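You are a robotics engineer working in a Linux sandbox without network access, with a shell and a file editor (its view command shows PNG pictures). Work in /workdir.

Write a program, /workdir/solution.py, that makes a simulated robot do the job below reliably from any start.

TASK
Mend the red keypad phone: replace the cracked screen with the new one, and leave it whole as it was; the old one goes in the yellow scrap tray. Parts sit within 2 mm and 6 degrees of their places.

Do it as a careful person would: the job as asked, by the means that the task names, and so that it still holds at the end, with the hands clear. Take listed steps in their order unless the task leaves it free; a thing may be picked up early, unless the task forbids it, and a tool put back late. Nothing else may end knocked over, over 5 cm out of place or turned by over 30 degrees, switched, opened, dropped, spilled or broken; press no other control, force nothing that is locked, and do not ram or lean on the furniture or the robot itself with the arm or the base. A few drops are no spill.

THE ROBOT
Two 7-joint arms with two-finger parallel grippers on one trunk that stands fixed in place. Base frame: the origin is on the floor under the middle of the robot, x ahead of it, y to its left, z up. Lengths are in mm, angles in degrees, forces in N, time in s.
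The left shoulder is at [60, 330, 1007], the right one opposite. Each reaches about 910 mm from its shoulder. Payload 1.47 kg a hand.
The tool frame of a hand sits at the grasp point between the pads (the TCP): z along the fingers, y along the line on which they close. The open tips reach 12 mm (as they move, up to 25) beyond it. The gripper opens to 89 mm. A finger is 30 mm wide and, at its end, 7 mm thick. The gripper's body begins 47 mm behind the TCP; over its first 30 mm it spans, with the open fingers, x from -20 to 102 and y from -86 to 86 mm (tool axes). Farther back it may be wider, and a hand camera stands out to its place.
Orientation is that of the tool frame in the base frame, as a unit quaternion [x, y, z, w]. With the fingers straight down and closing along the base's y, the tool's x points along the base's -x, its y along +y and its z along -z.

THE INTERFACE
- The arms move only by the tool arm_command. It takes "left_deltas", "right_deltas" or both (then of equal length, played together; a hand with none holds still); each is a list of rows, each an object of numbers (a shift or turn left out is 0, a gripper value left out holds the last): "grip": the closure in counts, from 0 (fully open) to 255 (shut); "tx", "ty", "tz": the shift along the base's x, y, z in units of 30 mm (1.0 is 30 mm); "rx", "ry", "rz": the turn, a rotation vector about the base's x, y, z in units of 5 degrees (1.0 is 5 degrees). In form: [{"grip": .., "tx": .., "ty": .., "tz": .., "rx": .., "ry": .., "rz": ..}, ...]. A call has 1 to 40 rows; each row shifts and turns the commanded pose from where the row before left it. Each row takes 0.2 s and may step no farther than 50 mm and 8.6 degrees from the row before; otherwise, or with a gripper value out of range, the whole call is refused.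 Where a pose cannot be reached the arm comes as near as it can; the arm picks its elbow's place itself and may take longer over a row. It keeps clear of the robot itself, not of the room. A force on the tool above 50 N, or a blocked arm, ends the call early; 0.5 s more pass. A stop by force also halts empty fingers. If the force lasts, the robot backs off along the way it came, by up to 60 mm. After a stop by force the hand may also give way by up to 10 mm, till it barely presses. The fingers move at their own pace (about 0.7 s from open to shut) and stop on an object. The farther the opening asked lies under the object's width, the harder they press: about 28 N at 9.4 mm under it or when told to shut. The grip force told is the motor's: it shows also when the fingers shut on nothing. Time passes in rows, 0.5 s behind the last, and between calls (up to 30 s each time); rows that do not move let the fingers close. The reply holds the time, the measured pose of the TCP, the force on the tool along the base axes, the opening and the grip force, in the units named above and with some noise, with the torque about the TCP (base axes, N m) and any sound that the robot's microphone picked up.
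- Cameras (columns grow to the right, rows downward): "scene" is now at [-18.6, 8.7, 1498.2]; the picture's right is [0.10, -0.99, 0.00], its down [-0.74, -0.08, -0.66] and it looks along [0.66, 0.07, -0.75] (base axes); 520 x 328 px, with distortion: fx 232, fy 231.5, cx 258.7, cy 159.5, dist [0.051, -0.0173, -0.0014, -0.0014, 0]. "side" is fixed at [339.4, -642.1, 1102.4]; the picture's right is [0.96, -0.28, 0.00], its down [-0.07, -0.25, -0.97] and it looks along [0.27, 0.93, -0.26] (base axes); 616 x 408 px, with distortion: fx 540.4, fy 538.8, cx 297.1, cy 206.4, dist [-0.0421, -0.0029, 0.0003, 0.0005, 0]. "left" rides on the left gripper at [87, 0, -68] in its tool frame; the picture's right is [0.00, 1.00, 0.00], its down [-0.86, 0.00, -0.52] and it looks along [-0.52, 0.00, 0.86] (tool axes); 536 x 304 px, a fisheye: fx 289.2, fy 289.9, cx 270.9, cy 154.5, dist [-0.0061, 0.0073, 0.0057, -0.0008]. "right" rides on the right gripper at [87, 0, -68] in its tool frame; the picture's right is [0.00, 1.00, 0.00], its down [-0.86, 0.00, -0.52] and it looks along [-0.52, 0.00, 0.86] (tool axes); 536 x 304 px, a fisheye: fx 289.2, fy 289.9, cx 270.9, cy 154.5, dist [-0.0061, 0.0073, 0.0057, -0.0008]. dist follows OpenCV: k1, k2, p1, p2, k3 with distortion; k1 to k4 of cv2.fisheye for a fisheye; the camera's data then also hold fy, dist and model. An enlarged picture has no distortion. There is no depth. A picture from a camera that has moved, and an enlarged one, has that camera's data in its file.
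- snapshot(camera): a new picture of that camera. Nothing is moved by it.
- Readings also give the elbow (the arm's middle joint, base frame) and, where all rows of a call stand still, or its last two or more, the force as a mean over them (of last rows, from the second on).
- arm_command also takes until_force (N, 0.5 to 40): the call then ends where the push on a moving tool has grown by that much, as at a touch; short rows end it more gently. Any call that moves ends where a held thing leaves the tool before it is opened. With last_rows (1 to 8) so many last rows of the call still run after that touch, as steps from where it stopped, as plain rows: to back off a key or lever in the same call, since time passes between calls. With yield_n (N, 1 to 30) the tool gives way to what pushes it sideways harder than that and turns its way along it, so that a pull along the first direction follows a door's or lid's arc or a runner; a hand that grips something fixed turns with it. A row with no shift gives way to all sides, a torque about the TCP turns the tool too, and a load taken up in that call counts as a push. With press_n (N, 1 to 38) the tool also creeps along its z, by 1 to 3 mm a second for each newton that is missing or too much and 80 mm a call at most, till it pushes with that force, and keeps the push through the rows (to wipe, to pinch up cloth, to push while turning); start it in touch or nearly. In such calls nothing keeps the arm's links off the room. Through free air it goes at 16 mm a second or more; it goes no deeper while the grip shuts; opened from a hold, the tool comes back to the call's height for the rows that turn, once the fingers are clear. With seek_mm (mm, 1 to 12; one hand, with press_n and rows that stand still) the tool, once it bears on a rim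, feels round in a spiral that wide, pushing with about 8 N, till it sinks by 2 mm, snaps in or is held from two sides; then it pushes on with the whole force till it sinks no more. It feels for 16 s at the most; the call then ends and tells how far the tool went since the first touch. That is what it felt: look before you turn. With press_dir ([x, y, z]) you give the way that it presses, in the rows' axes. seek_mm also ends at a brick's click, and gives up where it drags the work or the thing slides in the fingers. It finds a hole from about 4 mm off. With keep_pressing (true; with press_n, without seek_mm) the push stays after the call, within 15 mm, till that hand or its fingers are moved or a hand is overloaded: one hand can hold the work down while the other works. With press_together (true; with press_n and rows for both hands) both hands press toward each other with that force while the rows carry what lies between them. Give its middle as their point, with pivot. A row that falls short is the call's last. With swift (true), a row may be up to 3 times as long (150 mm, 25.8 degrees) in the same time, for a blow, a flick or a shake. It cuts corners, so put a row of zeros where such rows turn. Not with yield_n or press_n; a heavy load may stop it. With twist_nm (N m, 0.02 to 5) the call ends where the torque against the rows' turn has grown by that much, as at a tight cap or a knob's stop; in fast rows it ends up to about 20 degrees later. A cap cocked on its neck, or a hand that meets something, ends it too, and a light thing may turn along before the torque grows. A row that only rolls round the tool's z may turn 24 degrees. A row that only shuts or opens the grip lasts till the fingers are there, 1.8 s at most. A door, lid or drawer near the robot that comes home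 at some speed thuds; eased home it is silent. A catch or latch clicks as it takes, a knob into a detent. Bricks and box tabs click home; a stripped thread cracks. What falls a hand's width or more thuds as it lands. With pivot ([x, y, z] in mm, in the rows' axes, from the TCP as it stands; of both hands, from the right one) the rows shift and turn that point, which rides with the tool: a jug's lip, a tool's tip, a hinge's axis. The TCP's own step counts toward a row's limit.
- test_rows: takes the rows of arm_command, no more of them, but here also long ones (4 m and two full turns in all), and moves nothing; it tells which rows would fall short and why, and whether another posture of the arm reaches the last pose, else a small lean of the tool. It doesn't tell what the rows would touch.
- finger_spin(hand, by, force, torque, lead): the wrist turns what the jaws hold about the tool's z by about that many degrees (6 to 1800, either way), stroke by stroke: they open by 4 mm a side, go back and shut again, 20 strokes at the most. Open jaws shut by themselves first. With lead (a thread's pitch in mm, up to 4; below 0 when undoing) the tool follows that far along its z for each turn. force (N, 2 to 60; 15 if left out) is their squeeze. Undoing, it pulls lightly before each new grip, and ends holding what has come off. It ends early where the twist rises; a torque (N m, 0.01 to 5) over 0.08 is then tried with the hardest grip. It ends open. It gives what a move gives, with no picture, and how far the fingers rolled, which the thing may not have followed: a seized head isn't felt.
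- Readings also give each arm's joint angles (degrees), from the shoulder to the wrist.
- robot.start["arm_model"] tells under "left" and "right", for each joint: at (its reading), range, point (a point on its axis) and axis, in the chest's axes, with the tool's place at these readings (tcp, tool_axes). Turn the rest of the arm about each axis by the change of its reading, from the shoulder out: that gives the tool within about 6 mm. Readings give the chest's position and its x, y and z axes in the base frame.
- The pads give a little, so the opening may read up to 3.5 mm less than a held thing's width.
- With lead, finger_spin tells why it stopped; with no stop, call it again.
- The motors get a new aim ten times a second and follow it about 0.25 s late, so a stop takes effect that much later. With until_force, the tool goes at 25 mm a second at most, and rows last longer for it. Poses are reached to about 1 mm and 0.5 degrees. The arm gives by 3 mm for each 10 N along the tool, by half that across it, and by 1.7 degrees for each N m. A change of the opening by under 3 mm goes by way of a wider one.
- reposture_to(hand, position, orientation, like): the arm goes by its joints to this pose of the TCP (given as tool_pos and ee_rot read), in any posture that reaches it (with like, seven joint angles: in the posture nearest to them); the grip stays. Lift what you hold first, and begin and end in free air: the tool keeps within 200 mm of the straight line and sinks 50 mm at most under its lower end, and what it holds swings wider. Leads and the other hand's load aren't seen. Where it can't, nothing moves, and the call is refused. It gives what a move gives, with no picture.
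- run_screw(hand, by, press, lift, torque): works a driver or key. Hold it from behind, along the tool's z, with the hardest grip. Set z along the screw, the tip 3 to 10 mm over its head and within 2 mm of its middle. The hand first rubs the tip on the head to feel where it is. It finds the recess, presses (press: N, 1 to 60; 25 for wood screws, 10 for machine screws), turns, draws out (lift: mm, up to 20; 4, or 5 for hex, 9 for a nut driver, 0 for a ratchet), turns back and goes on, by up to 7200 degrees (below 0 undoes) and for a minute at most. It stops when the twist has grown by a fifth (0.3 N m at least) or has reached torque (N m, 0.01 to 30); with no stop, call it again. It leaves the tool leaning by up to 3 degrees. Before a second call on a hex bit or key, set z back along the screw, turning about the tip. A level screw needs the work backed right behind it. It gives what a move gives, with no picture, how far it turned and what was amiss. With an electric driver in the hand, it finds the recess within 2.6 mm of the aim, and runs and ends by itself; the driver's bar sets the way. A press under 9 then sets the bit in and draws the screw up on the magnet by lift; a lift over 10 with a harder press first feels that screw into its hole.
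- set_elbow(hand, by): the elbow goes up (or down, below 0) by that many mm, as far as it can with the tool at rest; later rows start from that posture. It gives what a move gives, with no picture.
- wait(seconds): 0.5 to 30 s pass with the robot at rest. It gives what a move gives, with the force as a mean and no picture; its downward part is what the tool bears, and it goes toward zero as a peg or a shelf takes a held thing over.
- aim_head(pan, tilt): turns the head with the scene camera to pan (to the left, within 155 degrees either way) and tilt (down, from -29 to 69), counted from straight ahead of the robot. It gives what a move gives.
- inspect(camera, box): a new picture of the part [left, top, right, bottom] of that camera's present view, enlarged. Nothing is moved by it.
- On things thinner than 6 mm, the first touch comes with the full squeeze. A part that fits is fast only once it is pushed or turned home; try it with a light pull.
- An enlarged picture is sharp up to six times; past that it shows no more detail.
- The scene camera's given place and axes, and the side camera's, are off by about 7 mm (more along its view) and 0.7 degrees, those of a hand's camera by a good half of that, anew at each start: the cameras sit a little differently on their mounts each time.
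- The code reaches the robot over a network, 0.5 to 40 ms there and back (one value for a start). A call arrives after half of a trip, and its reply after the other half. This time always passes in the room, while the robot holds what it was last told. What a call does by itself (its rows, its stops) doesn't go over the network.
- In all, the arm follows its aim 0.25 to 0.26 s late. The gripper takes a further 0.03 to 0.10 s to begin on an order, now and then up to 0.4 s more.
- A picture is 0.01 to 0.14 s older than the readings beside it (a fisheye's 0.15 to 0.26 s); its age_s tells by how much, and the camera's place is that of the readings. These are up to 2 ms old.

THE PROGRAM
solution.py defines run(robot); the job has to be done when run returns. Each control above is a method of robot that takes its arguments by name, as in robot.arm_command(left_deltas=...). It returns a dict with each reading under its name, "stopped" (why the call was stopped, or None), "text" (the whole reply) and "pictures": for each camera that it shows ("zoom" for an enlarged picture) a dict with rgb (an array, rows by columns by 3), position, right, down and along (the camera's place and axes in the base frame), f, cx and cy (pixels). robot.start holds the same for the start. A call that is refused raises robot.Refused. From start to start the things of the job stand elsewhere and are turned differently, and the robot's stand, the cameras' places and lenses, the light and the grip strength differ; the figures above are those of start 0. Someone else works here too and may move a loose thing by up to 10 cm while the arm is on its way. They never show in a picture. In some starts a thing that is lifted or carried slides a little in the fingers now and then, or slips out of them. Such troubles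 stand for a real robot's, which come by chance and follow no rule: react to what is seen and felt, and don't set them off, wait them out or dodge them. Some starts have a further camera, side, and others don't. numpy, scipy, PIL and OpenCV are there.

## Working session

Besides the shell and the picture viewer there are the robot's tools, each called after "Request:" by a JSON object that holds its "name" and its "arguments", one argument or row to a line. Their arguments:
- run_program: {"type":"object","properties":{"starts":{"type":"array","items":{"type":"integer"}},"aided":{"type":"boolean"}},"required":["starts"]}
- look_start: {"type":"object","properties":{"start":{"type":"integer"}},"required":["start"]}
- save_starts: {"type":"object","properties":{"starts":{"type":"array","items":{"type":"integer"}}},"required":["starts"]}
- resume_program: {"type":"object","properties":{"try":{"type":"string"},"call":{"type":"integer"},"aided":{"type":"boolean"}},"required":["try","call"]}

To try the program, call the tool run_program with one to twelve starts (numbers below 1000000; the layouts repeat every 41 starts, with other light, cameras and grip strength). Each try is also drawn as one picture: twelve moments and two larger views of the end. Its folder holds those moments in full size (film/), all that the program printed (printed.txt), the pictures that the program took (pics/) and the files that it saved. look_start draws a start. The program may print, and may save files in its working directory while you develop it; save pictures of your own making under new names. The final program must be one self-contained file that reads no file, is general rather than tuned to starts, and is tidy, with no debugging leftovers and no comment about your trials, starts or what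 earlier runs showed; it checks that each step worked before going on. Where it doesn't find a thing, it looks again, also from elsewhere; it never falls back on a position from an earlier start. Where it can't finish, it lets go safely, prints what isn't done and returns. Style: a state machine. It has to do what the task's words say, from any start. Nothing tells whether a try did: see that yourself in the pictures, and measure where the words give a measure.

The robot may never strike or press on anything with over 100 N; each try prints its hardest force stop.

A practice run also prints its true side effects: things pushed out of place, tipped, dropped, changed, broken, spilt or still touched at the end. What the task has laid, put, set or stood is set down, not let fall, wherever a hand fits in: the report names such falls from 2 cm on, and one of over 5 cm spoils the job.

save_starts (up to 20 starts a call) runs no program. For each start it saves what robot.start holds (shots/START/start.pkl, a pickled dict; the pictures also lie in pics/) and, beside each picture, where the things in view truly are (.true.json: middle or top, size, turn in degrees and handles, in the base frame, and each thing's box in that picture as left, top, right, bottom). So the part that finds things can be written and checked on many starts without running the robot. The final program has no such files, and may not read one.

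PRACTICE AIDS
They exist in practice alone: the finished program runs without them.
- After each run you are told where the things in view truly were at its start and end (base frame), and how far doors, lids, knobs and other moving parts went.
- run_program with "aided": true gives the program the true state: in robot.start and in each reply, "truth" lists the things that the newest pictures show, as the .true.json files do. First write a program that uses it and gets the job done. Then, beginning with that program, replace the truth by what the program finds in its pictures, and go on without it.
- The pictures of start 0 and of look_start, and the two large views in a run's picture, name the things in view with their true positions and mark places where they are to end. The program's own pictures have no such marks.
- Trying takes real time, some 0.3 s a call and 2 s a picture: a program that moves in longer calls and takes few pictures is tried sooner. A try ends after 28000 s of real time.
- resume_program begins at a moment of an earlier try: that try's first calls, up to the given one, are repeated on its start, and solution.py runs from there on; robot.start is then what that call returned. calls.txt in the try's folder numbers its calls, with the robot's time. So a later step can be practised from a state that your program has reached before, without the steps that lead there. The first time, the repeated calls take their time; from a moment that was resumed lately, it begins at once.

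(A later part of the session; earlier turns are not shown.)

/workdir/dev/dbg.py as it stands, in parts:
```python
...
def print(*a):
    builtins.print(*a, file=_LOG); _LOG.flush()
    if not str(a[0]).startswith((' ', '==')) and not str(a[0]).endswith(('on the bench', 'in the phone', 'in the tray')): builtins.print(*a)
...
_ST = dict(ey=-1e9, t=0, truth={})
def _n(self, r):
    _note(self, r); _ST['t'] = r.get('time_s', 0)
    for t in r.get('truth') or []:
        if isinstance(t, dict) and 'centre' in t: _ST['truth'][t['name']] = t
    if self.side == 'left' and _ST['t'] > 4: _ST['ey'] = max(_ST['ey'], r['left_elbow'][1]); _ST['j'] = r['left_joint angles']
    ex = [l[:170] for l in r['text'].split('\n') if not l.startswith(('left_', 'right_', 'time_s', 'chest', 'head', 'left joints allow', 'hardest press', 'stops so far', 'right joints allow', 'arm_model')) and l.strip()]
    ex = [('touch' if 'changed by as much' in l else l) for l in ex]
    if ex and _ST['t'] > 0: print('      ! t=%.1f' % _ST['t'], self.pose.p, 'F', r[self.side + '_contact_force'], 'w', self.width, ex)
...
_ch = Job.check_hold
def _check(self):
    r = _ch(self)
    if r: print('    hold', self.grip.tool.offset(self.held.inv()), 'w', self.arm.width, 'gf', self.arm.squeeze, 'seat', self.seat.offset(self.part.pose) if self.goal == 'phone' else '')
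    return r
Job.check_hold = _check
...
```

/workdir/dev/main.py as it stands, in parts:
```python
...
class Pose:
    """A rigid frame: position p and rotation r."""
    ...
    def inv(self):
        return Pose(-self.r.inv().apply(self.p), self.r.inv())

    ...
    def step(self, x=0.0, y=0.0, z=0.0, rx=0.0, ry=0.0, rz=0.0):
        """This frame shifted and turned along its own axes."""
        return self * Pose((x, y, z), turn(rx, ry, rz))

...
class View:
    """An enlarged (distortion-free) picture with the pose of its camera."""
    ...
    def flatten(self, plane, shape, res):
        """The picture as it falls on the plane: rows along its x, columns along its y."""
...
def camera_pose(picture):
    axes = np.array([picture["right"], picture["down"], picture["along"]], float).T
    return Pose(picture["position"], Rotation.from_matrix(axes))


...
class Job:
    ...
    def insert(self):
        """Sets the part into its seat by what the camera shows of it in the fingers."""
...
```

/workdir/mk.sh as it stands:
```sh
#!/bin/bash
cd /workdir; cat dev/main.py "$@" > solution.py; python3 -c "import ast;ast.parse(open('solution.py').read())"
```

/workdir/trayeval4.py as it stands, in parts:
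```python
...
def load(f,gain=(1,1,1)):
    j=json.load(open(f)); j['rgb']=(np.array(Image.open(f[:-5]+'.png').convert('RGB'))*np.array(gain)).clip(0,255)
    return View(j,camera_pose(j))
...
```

View /workdir/m1.png

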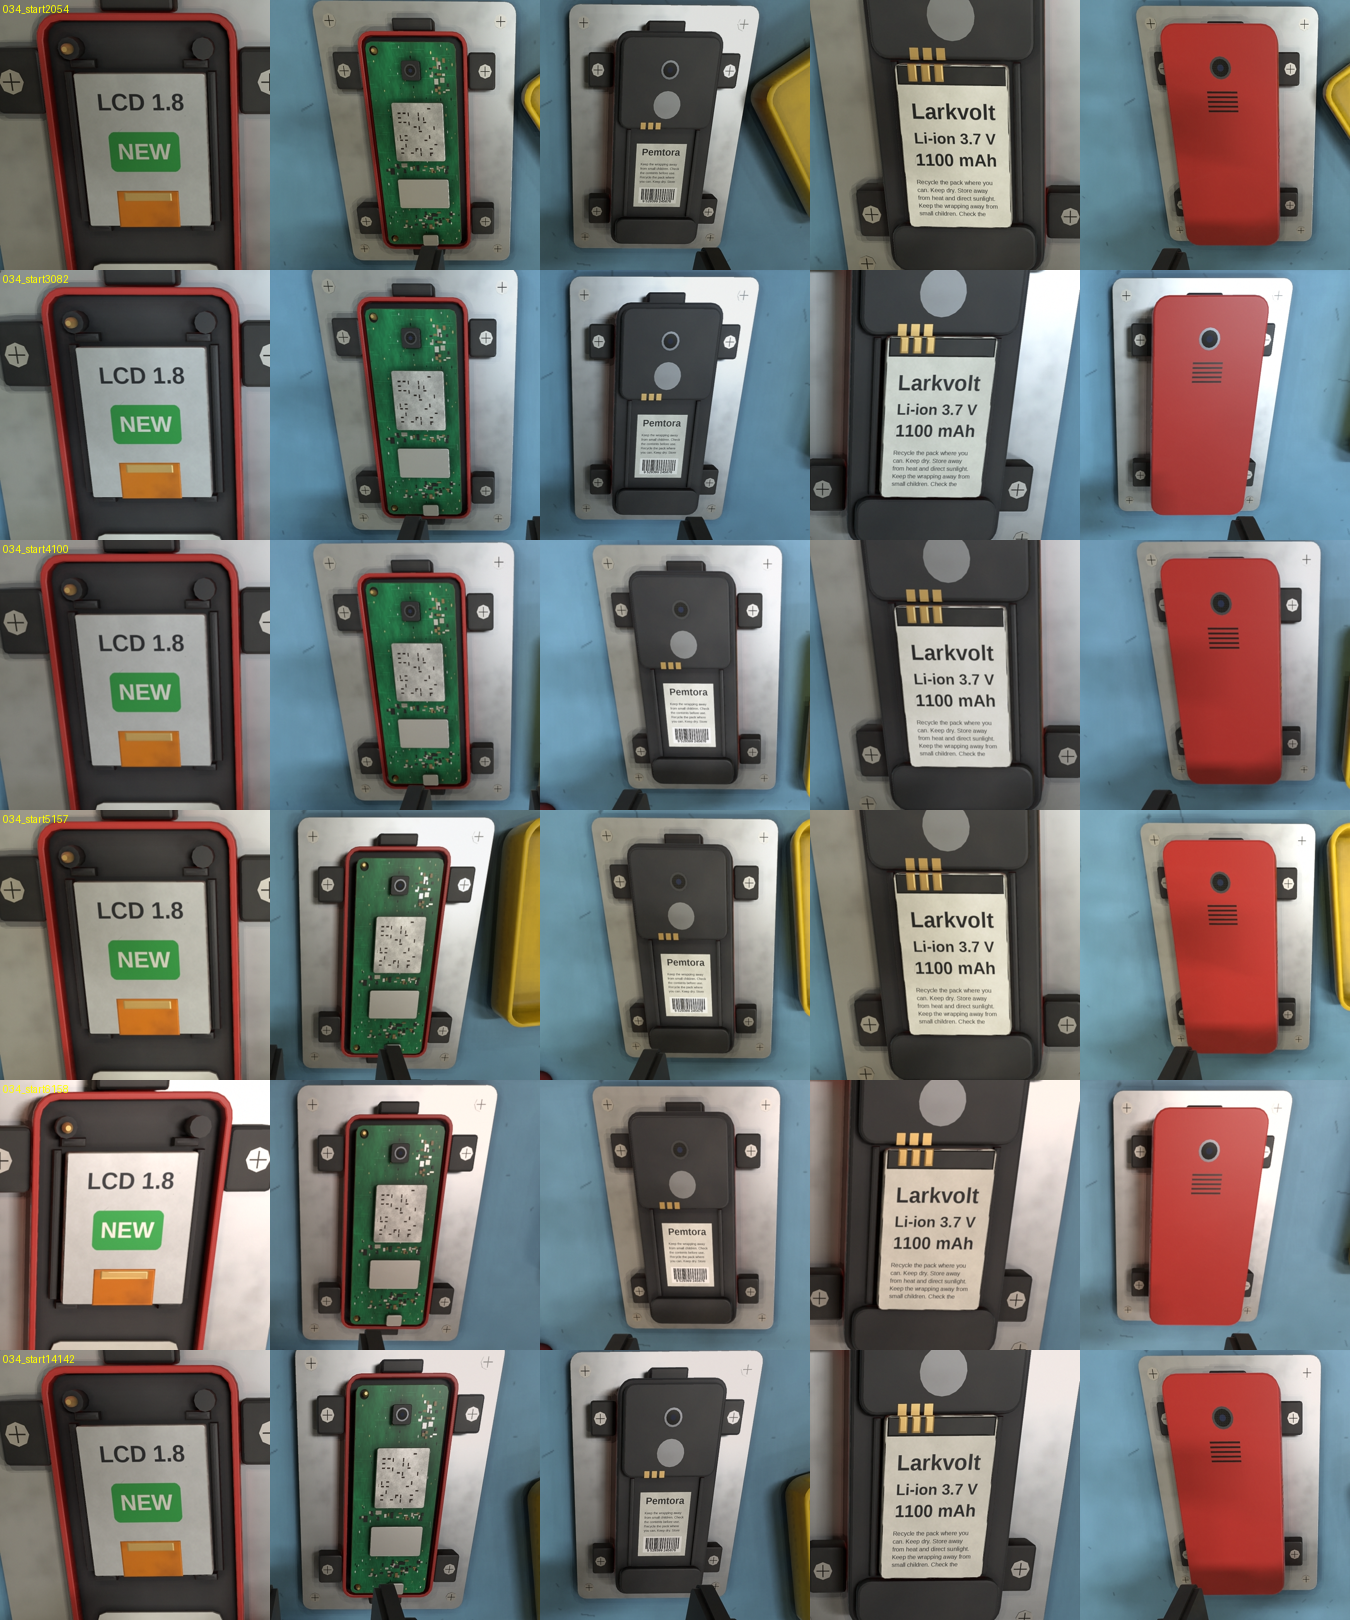

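View /workdir/m2.png

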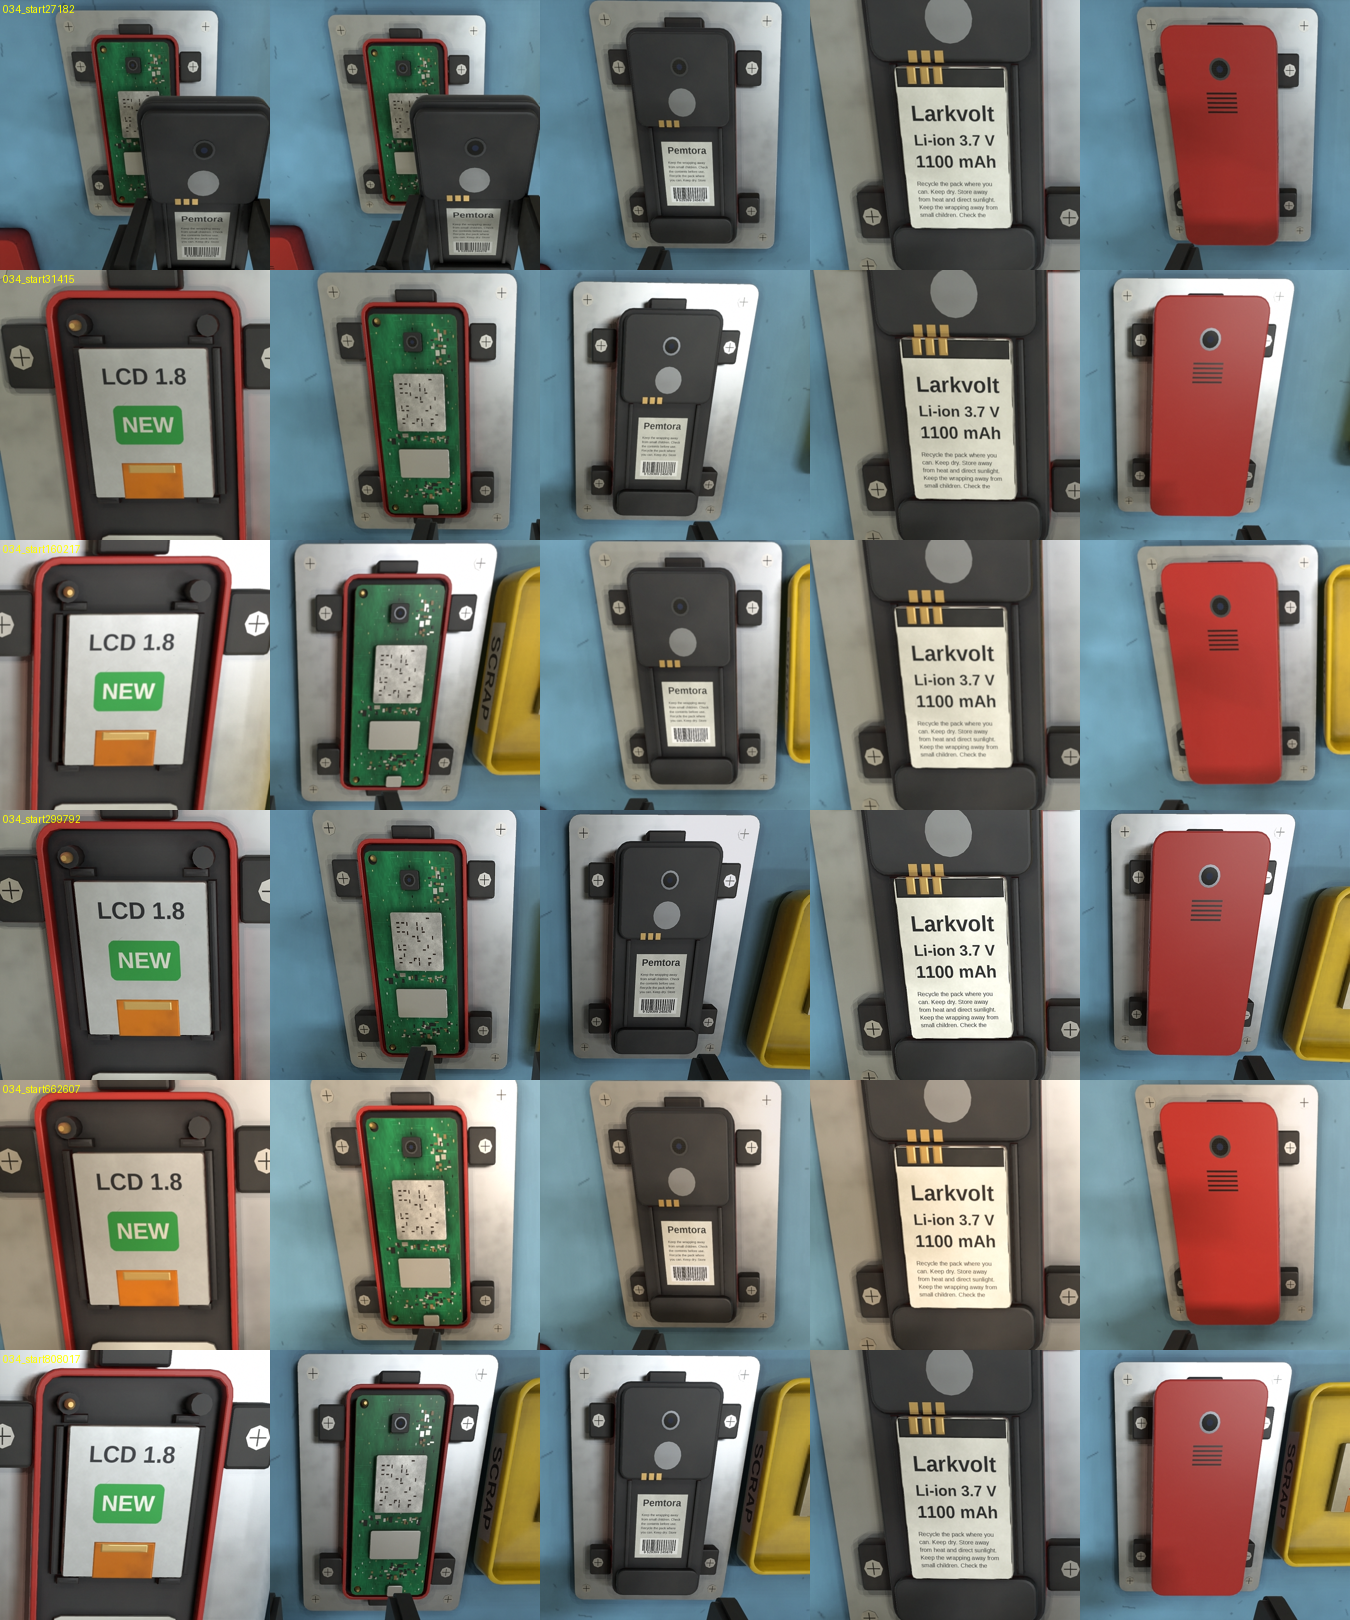

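```bash
cd /workdir && cat > where.py <<'E'
import glob,json,sys,numpy as np
from PIL import Image,ImageDraw
d='runs/'+sys.argv[1]; lo,hi=int(sys.argv[2]),int(sys.argv[3]); ims=[]
for f in sorted(glob.glob(d+'/pics/*_zoom.json'),key=lambda f:int(f.split('/')[-1].split('_')[0])):
    n=int(f.split('/')[-1].split('_')[0])
    if not lo<=n<=hi: continue
    j=json.load(open(f)); p=np.array(j['position']); im=Image.open(f[:-5]+'.png')
    ray=np.array(j['along'])+np.array(j['right'])*(im.width/2-j['cx'])/j['f']+np.array(j['down'])*(im.height/2-j['cy'])/j['f']
    hit=p+ray*(755-p[2])/ray[2]
    print(n,np.round(hit[:2]).astype(int),int(p[2]),end=' | '); ims.append((n,im))
if len(sys.argv)>4:
    S=int(sys.argv[4]); c=1500//S
    M=Image.new('RGB',(c*S,S*((len(ims)+c-1)//c)))
    for k,(n,im) in enumerate(ims):
        im.thumbnail((S,S)); M.paste(im,(S*(k%c),S*(k//c))); ImageDraw.Draw(M).text((S*(k%c)+3,S*(k//c)+3),str(n),fill=(255,0,255))
    M.save('m.png')
E
python3 where.py 034_start27182 130 600
```

```text
131 [516 322] 876 | 142 [544 324] 913 | 146 [546 321] 911 | 149 [558 155] 922 | 152 [559 146] 939 | 156 [558 163] 942 | 161 [557 155] 893 | 173 [559 153] 852 | 177 [547 152] 870 | 184 [492 176] 909 | 188 [503 156] 931 | 191 [511 187] 935 | 197 [511 171] 897 | 205 [511 171] 858 | 210 [495 157] 889 | 213 [393 211] 873 | 226 [414 210] 899 | 232 [422 223] 899 | 235 [560 156] 916 | 238 [559 149] 936 | 241 [560 160] 936 | 248 [558 156] 887 | 255 [560 154] 856 | 259 [552 155] 868 | 263 [537 253] 867 | 273 [546 256] 911 | 277 [551 253] 914 | 280 [574 155] 911 | 283 [575 153] 930 | 286 [576 157] 931 | 289 [496 161] 1171 | 296 [568 157] 902 | 302 [568 157] 871 | 306 [568 168] 889 | 311 [566   5] 889 | 313 [565 -33] 889 | 324 [576  -7] 920 | 327 [579  -5] 919 | 330 [495 162] 1172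 | 335 [495 162] 1172 | 339 [435  82] 906 | 342 [437  88] 893 | 348 [411  82] 886 | 360 [410  80] 855 | 364 [418  97] 888 | 367 [568 165] 890 | 378 [568 157] 872 | 384 [578 152] 932 | 387 [578 157] 931 | 390 [548 255] 911 | 393 [551 253] 915 | 400 [559 255] 863 | 410 [563 255] 834 | 414 [538 254] 868 | 417 [551 154] 867 | 425 [561 155] 856 | 431 [558 147] 935 | 434 [559 162] 937 | 439 [416 208] 899 | 445 [421 223] 899 | 453 [415 213] 876 | 463 [420 213] 834 | 468 [396 210] 869 | 476 [558 158] 926 | 479 [548 160] 926 | 483 [494 164] 1171 | 486 [559 158] 927 | 489 [548 160] 927 | 495 [392 152] 923 | 500 [386 169] 923 | 505 [363 158] 924 | 511 [356 148] 924 | 514 [497 180] 1183 | 519 [501 100] 927 | 522 [502  92] 925 | 528 [510 100] 875 | 539 [512  99] 838 | 544 [486 109] 873 | 547 [548 151] 871 | 556 [561 154] 853 | 568 [555 144] 940 | 571 [556 163] 942 | 574 [544 323] 911 | 577 [546 321] 911 | 583 [547 324] 864 | 592 [551 324] 833 | 596 [514 322] 876 | 599 [516 152] 875 | 
```

```bash
cd /workdir && python3 where.py 034_start27182 453 556 300 >/dev/null; sed -n 455,520p runs/034_start27182/calls.txt | tr '\n' ';'
```

```text
455 520.1 s arm_command;456 521.4 s reposture_to;457 522.1 s arm_command;458 523.1 s wait;459 523.1 s inspect;460 529.4 s arm_command;461 530.2 s reposture_to;462 530.9 s arm_command;463 531.9 s wait;464 531.9 s inspect;465 540.0 s arm_command;466 541.0 s wait;467 541.0 s inspect;468 546.5 s arm_command;469 548.2 s reposture_to;470 548.9 s arm_command;471 549.9 s wait;472 550.0 s inspect;473 551.3 s arm_command;474 552.3 s wait;475 552.3 s inspect;476 552.6 s test_rows;477 553.5 s arm_command;478 554.6 s arm_command;479 555.6 s arm_command;480 556.6 s wait;481 556.6 s inspect;482 558.7 s arm_command;483 559.4 s arm_command;484 560.1 s arm_command;485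 560.9 s arm_command;486 561.6 s arm_command;487 562.3 s arm_command;488 563.0 s arm_command;489 567.1 s arm_command;490 568.1 s wait;491 568.1 s inspect;492 569.0 s arm_command;493 569.9 s arm_command;494 573.4 s arm_command;495 574.4 s wait;496 574.4 s inspect;497 576.2 s arm_command;498 577.2 s wait;499 577.2 s inspect;500 578.2 s arm_command;501 579.0 s arm_command;502 579.7 s arm_command;503 580.4 s arm_command;504 581.1 s arm_command;505 584.9 s arm_command;506 586.1 s arm_command;507 587.1 s wait;508 587.1 s inspect;509 589.4 s arm_command;510 591.3 s arm_command;511 592.5 s arm_command;512 594.5 s arm_command;513 596.7 s arm_command;514 597.6 s arm_command;515 598.9 s arm_command;516 599.8 s arm_command;517 601.0 s arm_command;518 602.0 s wait;519 602.0 s inspect;520 603.3 s arm_command;
```

View /workdir/m.png

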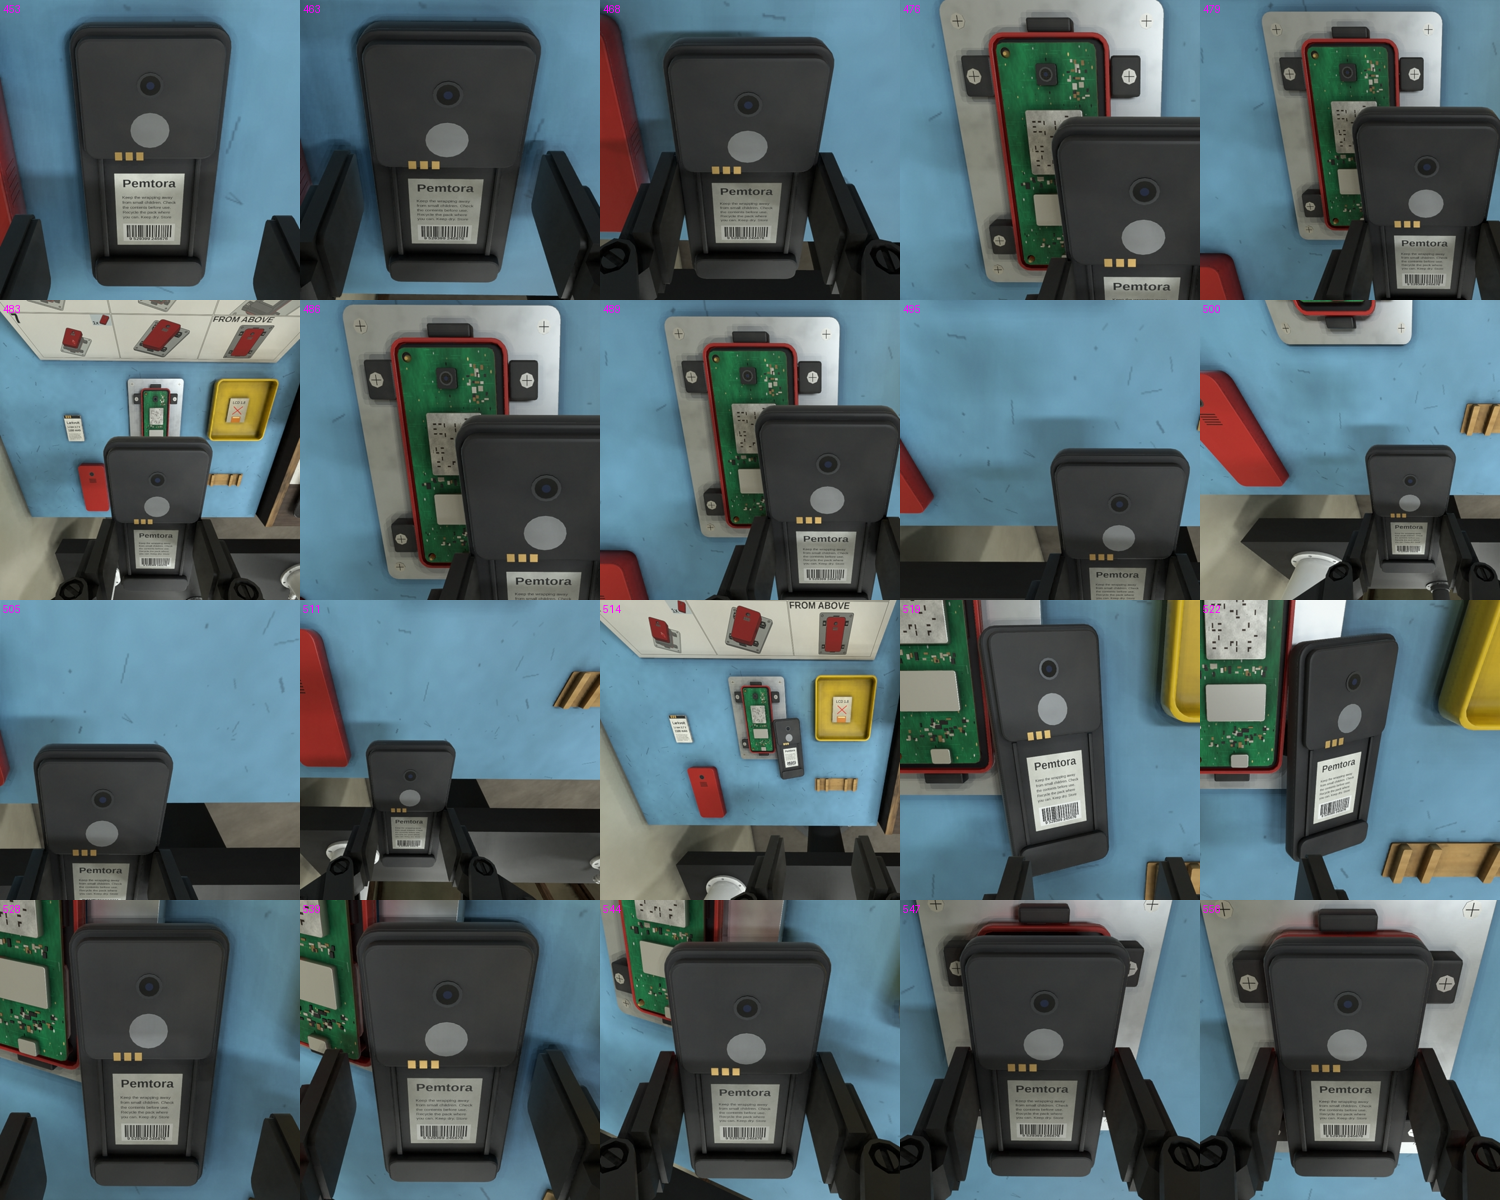

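```bash
cd /workdir && sed -n 412,440p runs/034_start27182/calls.txt | tr '\n' ';'; cat > solution.py <<'E'
def run(robot):
    def show(r):
        print(r['time_s'], r['left_tool_pos'], r['left_width'], r['left_gripper_force'], r['stopped'],
              [l for l in r['text'].split('\n') if not l.startswith(('left_', 'right_', 'time_s', 'chest', 'head', 'arm_model'))][:6])
    show(robot.start)
    for _ in range(3):
        show(robot.wait(seconds=0.5))
    robot.snapshot(camera='left')
E
```

```text
412 432.3 s arm_command;413 433.0 s arm_command;414 433.7 s arm_command;415 434.4 s arm_command;416 435.1 s arm_command;417 435.8 s arm_command;418 440.3 s arm_command;419 441.3 s wait;420 441.4 s inspect;421 442.5 s arm_command;422 446.0 s arm_command;423 447.0 s wait;424 447.0 s inspect;425 450.1 s arm_command;426 451.4 s arm_command;427 452.1 s arm_command;428 452.8 s arm_command;429 454.2 s reposture_to;430 454.9 s arm_command;431 455.9 s wait;432 455.9 s inspect;433 464.6 s arm_command;434 465.6 s wait;435 465.6 s inspect;436 475.9 s arm_command;437 476.9 s wait;438 476.9 s inspect;439 486.1 s arm_command;440 487.1 s wait;
```

Request:
{"name": "resume_program", "arguments": {
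  "try": "034_start27182",
  "call": 425
}}

```text
start 27182: the program ran to its end; ended at 457 s after 4 calls; force stops 0; side effects: none; picture: runs/035_start27182/film.png
truly, at the start (base frame, mm): new screen middle [419.0, 90.0, 742.0], turned -119.0 degrees; red front shell middle [550.0, 160.0, 760.0], turned -90.0 degrees; red battery cover middle [550.0, 160.0, 768.0], turned -90.0 degrees; yellow scrap tray top [570.0, -5.0, 744.0], turned -90.0 degrees; kitchen scale middle [450.0, -250.0, 787.0], turned -90.0 degrees; kitchen scale tare button middle [364.0, -305.0, 797.0], slid to -0.0 (shut 0.0, open 2.0); yellow scrap tray middle [570.0, -5.0, 752.0], turned -90.0 degrees; phone leaflet middle [748.0, 154.0, 873.0], turned -91.0 degrees; top left drawer middle [425.0, -316.0, 649.0], slid to 0.0 (shut 0.0, open 280.0)
truly, at the end (base frame, mm): new screen middle [573.0, 160.0, 759.0], turned -90.0 degrees; green keypad board middle [548.0, 163.0, 767.0], turned -90.0 degrees; small white battery middle [534.0, 328.0, 743.0], turned -90.0 degrees; red front shell middle [550.0, 160.0, 760.0], turned -90.0 degrees; black inner frame middle [397.0, 158.0, 748.0], turned -107.0 degrees; red battery cover middle [396.0, 304.0, 749.0], turned -90.0 degrees; cracked screen middle [571.0, -3.0, 746.0], turned -90.0 degrees; yellow scrap tray top [570.0, -5.0, 744.0], turned -90.0 degrees; yellow scrap tray middle [570.0, -5.0, 752.0], turned -90.0 degrees; phone leaflet middle [748.0, 154.0, 873.0], turned -91.0 degrees; top left small parts cabinet drawer middle [655.0, -230.0, 1026.0], slid to 0.0 (shut 0.0, open 125.0); kitchen scale tare button middle [364.0, -305.0, 797.0], slid to -0.0 (shut 0.0, open 2.0); second left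 small parts cabinet drawer middle [655.0, -230.0, 953.0], slid to 0.0 (shut 0.0, open 125.0); kitchen scale middle [450.0, -250.0, 787.0], turned -90.0 degrees; third left small parts cabinet drawer middle [655.0, -230.0, 880.0], slid to 0.0 (shut 0.0, open 125.0); bottom left small parts cabinet drawer middle [655.0, -230.0, 807.0], slid to 0.0 (shut 0.0, open 125.0)
truly, parts that move: kitchen scale tare button slides from 0 (shut) to 2 (open) mm: -0 at the start, -0 to -0 on the way, -0 at the end; top left drawer slides from 0 (shut) to 280 (open) mm: 0 at the start, 0 to 0 on the way, 0 at the end; lower left drawer slides from 0 (shut) to 280 (open) mm: 0 at the start, 0 to 0 on the way, 0 at the end; top left small parts cabinet drawer slides from 0 (shut) to 125 (open) mm: 0 at the start, 0 to 0 on the way, 0 at the end; second left small parts cabinet drawer slides from 0 (shut) to 125 (open) mm: 0 at the start, 0 to 0 on the way, 0 at the end; third left small parts cabinet drawer slides from 0 (shut) to 125 (open) mm: 0 at the start, 0 to 0 on the way, 0 at the end; bottom left small parts cabinet drawer slides from 0 (shut) to 125 (open) mm: 0 at the start, 0 to 0 on the way, 0 at the end
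454.1 [549.7, 158.3, 805.7] 44.2 0.0 None ["left joints allow a turn about the tool's z of: [230.0, -190.0]", 'hardest press of base, trunk or arm so far: 59 N', 'stops so far: 2']
455.1 [549.9, 158.1, 806.1] 44.2 0.1 None ['hardest press of base, trunk or arm so far: 59 N', 'stops so far: 2']
456.1 [549.9, 158.2, 806.1] 44.2 0.1 None ['hardest press of base, trunk or arm so far: 59 N', 'stops so far: 2']
457.1 [549.9, 158.1, 806.1] 44.2 0.0 None ['hardest press of base, trunk or arm so far: 59 N', 'stops so far: 2']
```

```bash
cd /workdir && sed -n 80,140p dev/dbg.py; python3 - <<'E'
s=open('/workdir/dev/dbg.py').read()
a="    ex = [('touch' if"
s=s.replace(a,"""    hp = [l for l in r['text'].split('\\n') if l.startswith(('hardest press', 'stops so far'))]
    if hp != _ST.get('hp', []) and hp: _ST['hp'] = hp; print('PRESS t=%.1f' % _ST['t'], hp, self.pose.p, r[self.side + '_elbow'])
"""+a,1)
s=s.replace("    r = _ch(self)\n","    r = _ch(self)\n    if not r: print('LOST t=%.1f w %.1f gf %.1f' % (_ST['t'], self.arm.width, self.arm.squeeze), self.arm.stopped, self.arm.pose.p)\n",1)
open('/workdir/dev/dbg.py','w').write(s)
E
./mk.sh dev/dbg.py
```

```text
        if name == 'judge': print('    pose', _ps(self.part.pose), 'seat', self.seat.offset(self.part.pose) if self.goal == 'phone' else '')
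        if name in ('judge', 'search'):
            for k, t in _ST['truth'].items():
                if k.endswith(self.part.name): print('    truth', k, t['centre'], t.get('yaw'), t.get('tilt'))
        return f(self)
    setattr(Job, name, g)
for _s in 'find_phone measure_phone look learn search judge grasp lift set_down scrap insert release recover finish drag'.split():
    if hasattr(Job, _s): _wrap(_s)
_run = run
def run(robot):
    _ins = robot.inspect
    def ins(**k):
        r = _ins(**k)
        for t in r.get('truth') or []:
            if isinstance(t, dict) and 'centre' in t: _ST['truth'][t['name']] = t
        return r
    try: robot.inspect = ins
    except Exception as e: print('no wrap', e)
    t0 = time.time()
    try: _run(robot)
    finally: pickle.dump(_REC, open('rec.pkl', 'wb')); print('END', _ST['t'], len(_REC), 'real', round(time.time() - t0), 'cpu', round(time.process_time()))
```

Request:
{"name": "run_program", "arguments": {
  "starts": [27182]
}}

```text
start 27182: the program ran to its end; ended at 619 s after 592 calls; force stops 0; side effects: none; picture: runs/036_start27182/film.png
truly, at the start (base frame, mm): new screen middle [419.0, 90.0, 742.0], turned -119.0 degrees; red front shell middle [550.0, 160.0, 760.0], turned -90.0 degrees; red battery cover middle [550.0, 160.0, 768.0], turned -90.0 degrees; yellow scrap tray top [570.0, -5.0, 744.0], turned -90.0 degrees; kitchen scale middle [450.0, -250.0, 787.0], turned -90.0 degrees; kitchen scale tare button middle [364.0, -305.0, 797.0], slid to -0.0 (shut 0.0, open 2.0); yellow scrap tray middle [570.0, -5.0, 752.0], turned -90.0 degrees; phone leaflet middle [748.0, 154.0, 873.0], turned -91.0 degrees; top left drawer middle [425.0, -316.0, 649.0], slid to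 0.0 (shut 0.0, open 280.0)
truly, at the end (base frame, mm): new screen middle [572.0, 160.0, 759.0], turned -90.0 degrees; red front shell middle [550.0, 160.0, 760.0], turned -90.0 degrees; red battery cover middle [550.0, 160.0, 768.0], turned -90.0 degrees; cracked screen middle [569.0, -3.0, 746.0], turned -90.0 degrees; yellow scrap tray top [570.0, -4.0, 744.0], turned -90.0 degrees; phone leaflet middle [748.0, 154.0, 873.0], turned -91.0 degrees; top left small parts cabinet drawer middle [655.0, -230.0, 1026.0], slid to 0.0 (shut 0.0, open 125.0); kitchen scale tare button middle [364.0, -305.0, 797.0], slid to -0.0 (shut 0.0, open 2.0); second left small parts cabinet drawer middle [655.0, -230.0, 953.0], slid to 0.0 (shut 0.0, open 125.0); kitchen scale middle [450.0, -250.0, 787.0], turned -90.0 degrees; yellow scrap tray middle [570.0, -4.0, 752.0], turned -90.0 degrees; third left small parts cabinet drawer middle [655.0, -230.0, 880.0], slid to 0.0 (shut 0.0, open 125.0); second second small parts cabinet drawer middle [752.0, -230.0, 953.0], slid to 0.0 (shut 0.0, open 125.0); bottom left small parts cabinet drawer middle [655.0, -230.0, 807.0], slid to 0.0 (shut 0.0, open 125.0); third second small parts cabinet drawer middle [752.0, -230.0, 880.0], slid to 0.0 (shut 0.0, open 125.0)
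truly, parts that move: kitchen scale tare button slides from 0 (shut) to 2 (open) mm: -0 at the start, -0 to -0 on the way, -0 at the end; top left drawer slides from 0 (shut) to 280 (open) mm: 0 at the start, 0 to 0 on the way, 0 at the end; lower left drawer slides from 0 (shut) to 280 (open) mm: 0 at the start, 0 to 0 on the way, 0 at the end; top left small parts cabinet drawer slides from 0 (shut) to 125 (open) mm: 0 at the start, 0 to 0 on the way, 0 at the end; second left small parts cabinet drawer slides from 0 (shut) to 125 (open) mm: 0 at the start, 0 to 0 on the way, 0 at the end; third left small parts cabinet drawer slides from 0 (shut) to 125 (open) mm: 0 at the start, 0 to 0 on the way, 0 at the end; second second small parts cabinet drawer slides from 0 (shut) to 125 (open) mm: 0 at the start, 0 to 0 on the way, 0 at the end; bottom left small parts cabinet drawer slides from 0 (shut) to 125 (open) mm: 0 at the start, 0 to 0 on the way, 0 at the end
phone found at [550.1 160.  739.5]
PRESS t=78.9 ['hardest press of base, trunk or arm so far: 36 N'] [394.1 300.9 846.5] [42.0, 373.1, 1302.6]
PRESS t=80.7 ['hardest press of base, trunk or arm so far: 44 N', 'stops so far: 1'] [393.9 302.2 850.7] [37.0, 364.6, 1301.5]
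board: not seen where it was
LOST t=432.7 w 44.3 gf 0.1 stopped in row 9 (left hand): the held thing left the tool; the commanded pose is now the measured one [536.7 165.4 803.1]
inner frame: slipped out of the fingers
the phone is mended
END 618.8 115 real 858 cpu 55
```

```bash
cd /workdir && ./mk.sh && ls runs/036_start27182; grep -n -B14 -A14 "PRESS t=78" runs/036_start27182/log.txt | cut -c1-330; echo ......; grep -n -B12 -A22 "^LOST" runs/036_start27182/log.txt | cut -c1-260
```

```text
calls.txt
film
film.png
log.txt
pics
printed.txt
rec.pkl
solution.py
19-    opening 49 -> w 59.0 gf 25.2 [550.1 160.  784.7]
20-== lift t=60 elbow_y<=274 [42.5, 26.6, -24.1, 117.0, 16.2, 39.2, 8.4]
21-      ! t=62.8 [550.1 158.6 808.8] F [1.0, 0.2, 0.3] w 59.0 ['heard: pop']
22-    fit check_hold 1 [13] [550.02 158.61 782.2 ] r[-0.05 -0.12  0.33] d [-0.29 -0.07 -0.2  -0.01  0.33 -0.12]
23-    hold [ 0.13 -0.06 -0.2   0.01  0.33 -0.12] w 59.0 gf 25.2 seat 
24-== set_down t=64 elbow_y<=238 [43.2, 23.7, -25.1, 116.7, 14.3, 42.1, 9.8]
25-    fit check_hold 1 [14] [396.03 304.33 781.27] r[0.08 0.2  0.21] d [ 0.08  0.04  0.06 -0.03 -0.06 -0.06]
26-    hold [ 0.08 -0.01 -0.13  0.04  0.26 -0.18] w 59.0 gf 25.6 seat 
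27-    feel 36.4 F3.5 went 36.0 False
28-      ! t=73.3 [395.1 303.2 766.3] F [0.1, -0.4, 1.3] w 59.0 ['touch']
29-      ! t=74.6 [395.5 303.3 766.2] F [0.5, 0.3, 1.4] w 59.0 ['touch']
30-    feel 10.4 F2.5 went 5.5 True
31-== release t=75 elbow_y<=355 [39.1, 0.9, -34.2, 156.6, 0.7, 22.4, 4.6]
32-== look t=77 elbow_y<=334 [38.5, -2.4, -34.4, 156.7, -3.8, 25.1, 8.0]
33:PRESS t=78.9 ['hardest press of base, trunk or arm so far: 36 N'] [394.1 300.9 846.5] [42.0, 373.1, 1302.6]
34-      ! t=78.9 [394.1 300.9 846.5] F [0.4, 0.1, 1.0] w 74.1 ['the left forearm leant on something, up to 37 N']
35-PRESS t=80.7 ['hardest press of base, trunk or arm so far: 44 N', 'stops so far: 1'] [393.9 302.2 850.7] [37.0, 364.6, 1301.5]
36-      ! t=80.7 [393.9 302.2 850.7] F [0.6, 0.2, 0.1] w 74.1 ['the left forearm leant on something, up to 45 N', 'stopped (left hand): the arm was blocked (forearm on something outside); the commanded pose is now the measured one']
37-    posture [34.4, -16.5, -30.4, 153.7, -13.4, 41.4, 15.2] -> [28.8, -16.5, -24.5, 153.6, -11.0, 41.9, 13.5]
38-    posture [28.7, -16.1, -24.8, 153.5, -10.9, 41.6, 13.1] -> [5.3, -6.7, -0.8, 142.3, 1.0, 56.3, 4.0]
39-    fit locate 1 [15] [394.86 303.07 739.66] r[0.14 0.13 0.27] d [-0.55 -0.31 -0.11 -0.04  0.09 -0.01]
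40-    posture [5.4, -6.5, -0.8, 142.4, 1.0, 56.0, 4.0] -> [10.8, -4.2, 5.1, 139.9, 4.2, 56.0, 13.2]
41-    fit locate 2 [15, 16] [394.78 303.01 739.49] r[0.04 0.07 0.31] d [-0.07 -0.06 -0.17 -0.11 -0.05  0.04]
42-== judge t=88 elbow_y<=373 [10.8, -4.2, 5.1, 139.8, 4.3, 56.0, 13.1]
43-    pose [394.78 303.01 739.49] r[0.04 0.07 0.31] seat 
44-cover: on the bench
45-== look t=88 elbow_y<=-1000000000 [10.8, -4.2, 5.1, 139.8, 4.3, 56.0, 13.1]
46-== learn t=88 elbow_y<=-1000000000 [10.8, -4.2, 5.1, 139.8, 4.3, 56.0, 13.1]
47-    posture [13.2, 17.3, 6.4, 109.7, 1.0, 60.7, 19.1] -> [34.5, 5.2, -17.4, 129.5, 0.7, 41.8, 16.5]
......
241-    pose [392.92 219.5  739.6 ] r[-0.03 -0.11  0.35] seat [-157.03   59.94  -16.91   -0.03   -0.11    0.2 ]
242-== grasp t=404 elbow_y<=-1000000000 [23.1, 0.0, 2.2, 136.0, 6.2, 54.9, 21.5]
243-    posture [23.1, 0.0, 2.2, 136.0, 6.2, 54.9, 21.5] -> [19.2, -11.7, -0.8, 150.9, 0.0, 40.7, 18.6]
244-    fit grasp 3 [79, 80, 81] [392.81 219.6  739.33] r[-0.04  0.02  0.37] d [-0.11  0.1  -0.27 -0.02  0.13  0.03]
245-    aligned [-0.22 -0.37 -0.27  0.27  0.02  0.03]
246-    fit grasp 1 [82] [392.87 219.79 739.41] r[-0.04  0.11  0.35] d [ 0.06  0.19  0.09 -0.    0.09 -0.03]
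247-    opening 44 -> w 54.1 gf 25.4 [392.6 220.5 766.7]
248-== lift t=426 elbow_y<=334 [18.7, 2.9, -0.4, 153.6, -0.4, 23.5, 19.0]
249-    fit check_hold 1 [83] [393.43 220.13 775.89] r[0.04 0.06 0.61] d [ 0.27 -0.01  0.59 -0.04 -0.02  0.29]
250-    hold [-0.26  0.01  0.59  0.04 -0.02  0.29] w 54.1 gf 24.9 seat [-156.52   60.57   19.39    0.04    0.06    0.46]
251-== insert t=430 elbow_y<=319 [18.6, -4.0, -0.3, 152.9, -0.4, 31.3, 19.0]
252-      ! t=432.7 [536.7 165.4 803.1] F [-0.6, 0.0, 0.5] w 44.3 ['stopped in row 9 (left hand): the held thing left the tool; the commanded pose is now the measured one']
253:LOST t=432.7 w 44.3 gf 0.1 stopped in row 9 (left hand): the held thing left the tool; the commanded pose is now the measured one [536.7 165.4 803.1]
254-== recover t=433 elbow_y<=282 [18.6, 20.2, 0.5, 120.1, -0.5, 39.9, 19.3]
255-inner frame: slipped out of the fingers
256-== look t=434 elbow_y<=283 [18.6, 17.9, 0.5, 119.6, -0.4, 42.7, 19.3]
257-    posture [18.5, 15.0, 0.6, 118.5, -0.4, 46.6, 19.3] -> [35.5, 5.7, -18.5, 133.4, 0.0, 35.3, 17.2]
258-    fit locate 1 [84] None 
259-    scan discover inner frame 0.93 [516.08 172.46 749.51] r[ 0.    0.   12.17]
260-    fit discover 1 [84] [521.14 171.83 760.64] r[-12.65  -2.43  14.28] d [-0.69 -0.9   0.88 -2.32  2.64 -0.05]
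261-    fit locate 1 [85] [521.29 171.98 760.75] r[-12.54  -2.49  14.27] d [ 0.19  0.07  0.13  0.11 -0.08 -0.03]
262-    fit locate 2 [85, 86] [520.83 171.83 760.2 ] r[-12.74  -2.24  14.33] d [-0.49  0.09 -0.54 -0.17  0.27  0.1 ]
263-== judge t=450 elbow_y<=300 [39.5, 5.5, -13.9, 130.1, -2.1, 39.3, 27.4]
264-    pose [520.83 171.83 760.2 ] r[-12.74  -2.24  14.33] seat [-29.24  11.93   3.7  -12.74  -2.22  14.18]
265-== grasp t=450 elbow_y<=-1000000000 [39.5, 5.5, -13.9, 130.1, -2.1, 39.3, 27.4]
266-    fit grasp 3 [85, 86, 87] [520.9  171.79 760.61] r[-12.76  -2.49  14.25] d [ 0.06 -0.13  0.38 -0.05 -0.24 -0.1 ]
267-    aligned [ 0.61 -0.26 -0.65 -0.52  0.2   0.1 ]
268-    fit grasp 1 [88] [520.93 171.57 760.8 ] r[-12.75  -2.35  14.18] d [-0.02 -0.26  0.14  0.03  0.15 -0.06]
269-    opening 44 -> w 53.8 gf 26.2 [519.  178.3 787.2]
270-== lift t=467 elbow_y<=291 [27.7, 16.9, -11.4, 131.0, 31.1, 28.0, 4.3]
271-    fit check_hold 1 [89] [521.4  171.99 783.19] r[-12.84  -2.44  14.3 ] d [-0.15  0.01  0.65  0.36  0.05  0.07]
272-    hold [ 0.13 -0.16  0.65 -0.36  0.05  0.07] w 53.8 gf 26.0 seat [-28.68  12.09  26.68 -12.84  -2.42  14.14]
273-== insert t=471 elbow_y<=282 [28.4, 13.9, -12.7, 130.8, 27.8, 31.0, 7.2]
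274-    fit check_hold 1 [90] [550.   160.5  775.21] r[-0.17 -0.19  0.3 ] d [ 0.07  0.04  0.06  0.2  -0.06  0.03]
275-    hold [ 0.09 -0.22  0.71 -0.57 -0.01  0.09] w 53.8 gf 25.7 seat [-0.11  0.53 18.7  -0.17 -0.19  0.15]
```

```bash
cd /workdir && grep -c "leant on" runs/*/log.txt | grep -v ":0"; ls runs/*/log.txt | wc -l
```

```text
runs/036_start27182/log.txt:2
12
```

```bash
cd /workdir && cat > t.py <<'E'
import sys,json,numpy as np
sys.path.insert(0,'dev')
from main import *
from PIL import Image,ImageDraw
def load(f):
    j=json.load(open(f)); j['rgb']=np.array(Image.open(f[:-5]+'.png').convert('RGB'))
    return View(j,camera_pose(j))
ax=np.array([[0,1,0],[-0.857,0,-0.515],[-0.515,0,0.857]]).T
mount=Pose((87,0,-68),Rotation.from_matrix(ax))
M=Image.new('RGB',(5*300,480))
for k,n in enumerate((468,479,483,500,511)):
    v=load(f'runs/034_start27182/pics/{n}_zoom.json'); hand=v.camera*mount.inv()
    print(n,hand.p.round(0))
    im=Image.fromarray(v.flatten(hand.step(z=14,rx=180,).step(rz=180),(480,300),3).clip(0,255).astype('uint8'))
    d=ImageDraw.Draw(im)
    for y in (-27,-22,22,27): d.line([(150+3*y,200),(150+3*y,290)],fill=(255,0,255))
    d.text((3,3),str(n),fill=(255,0,255)); M.paste(im,(300*k,0))
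M.save('m.png')
E
python3 t.py; ls runs/036_start27182/film
```

```text
468 [397. 216. 802.]
479 [513. 118. 844.]
483 [ 542.  165. 1104.]
500 [377. 109. 876.]
511 [352. 200. 876.]
00_0s.png
01_26s.png
02_58s.png
03_83s.png
04_107s.png
05_155s.png
06_195s.png
07_268s.png
08_333s.png
09_411s.png
10_563s.png
11_619s.png
```

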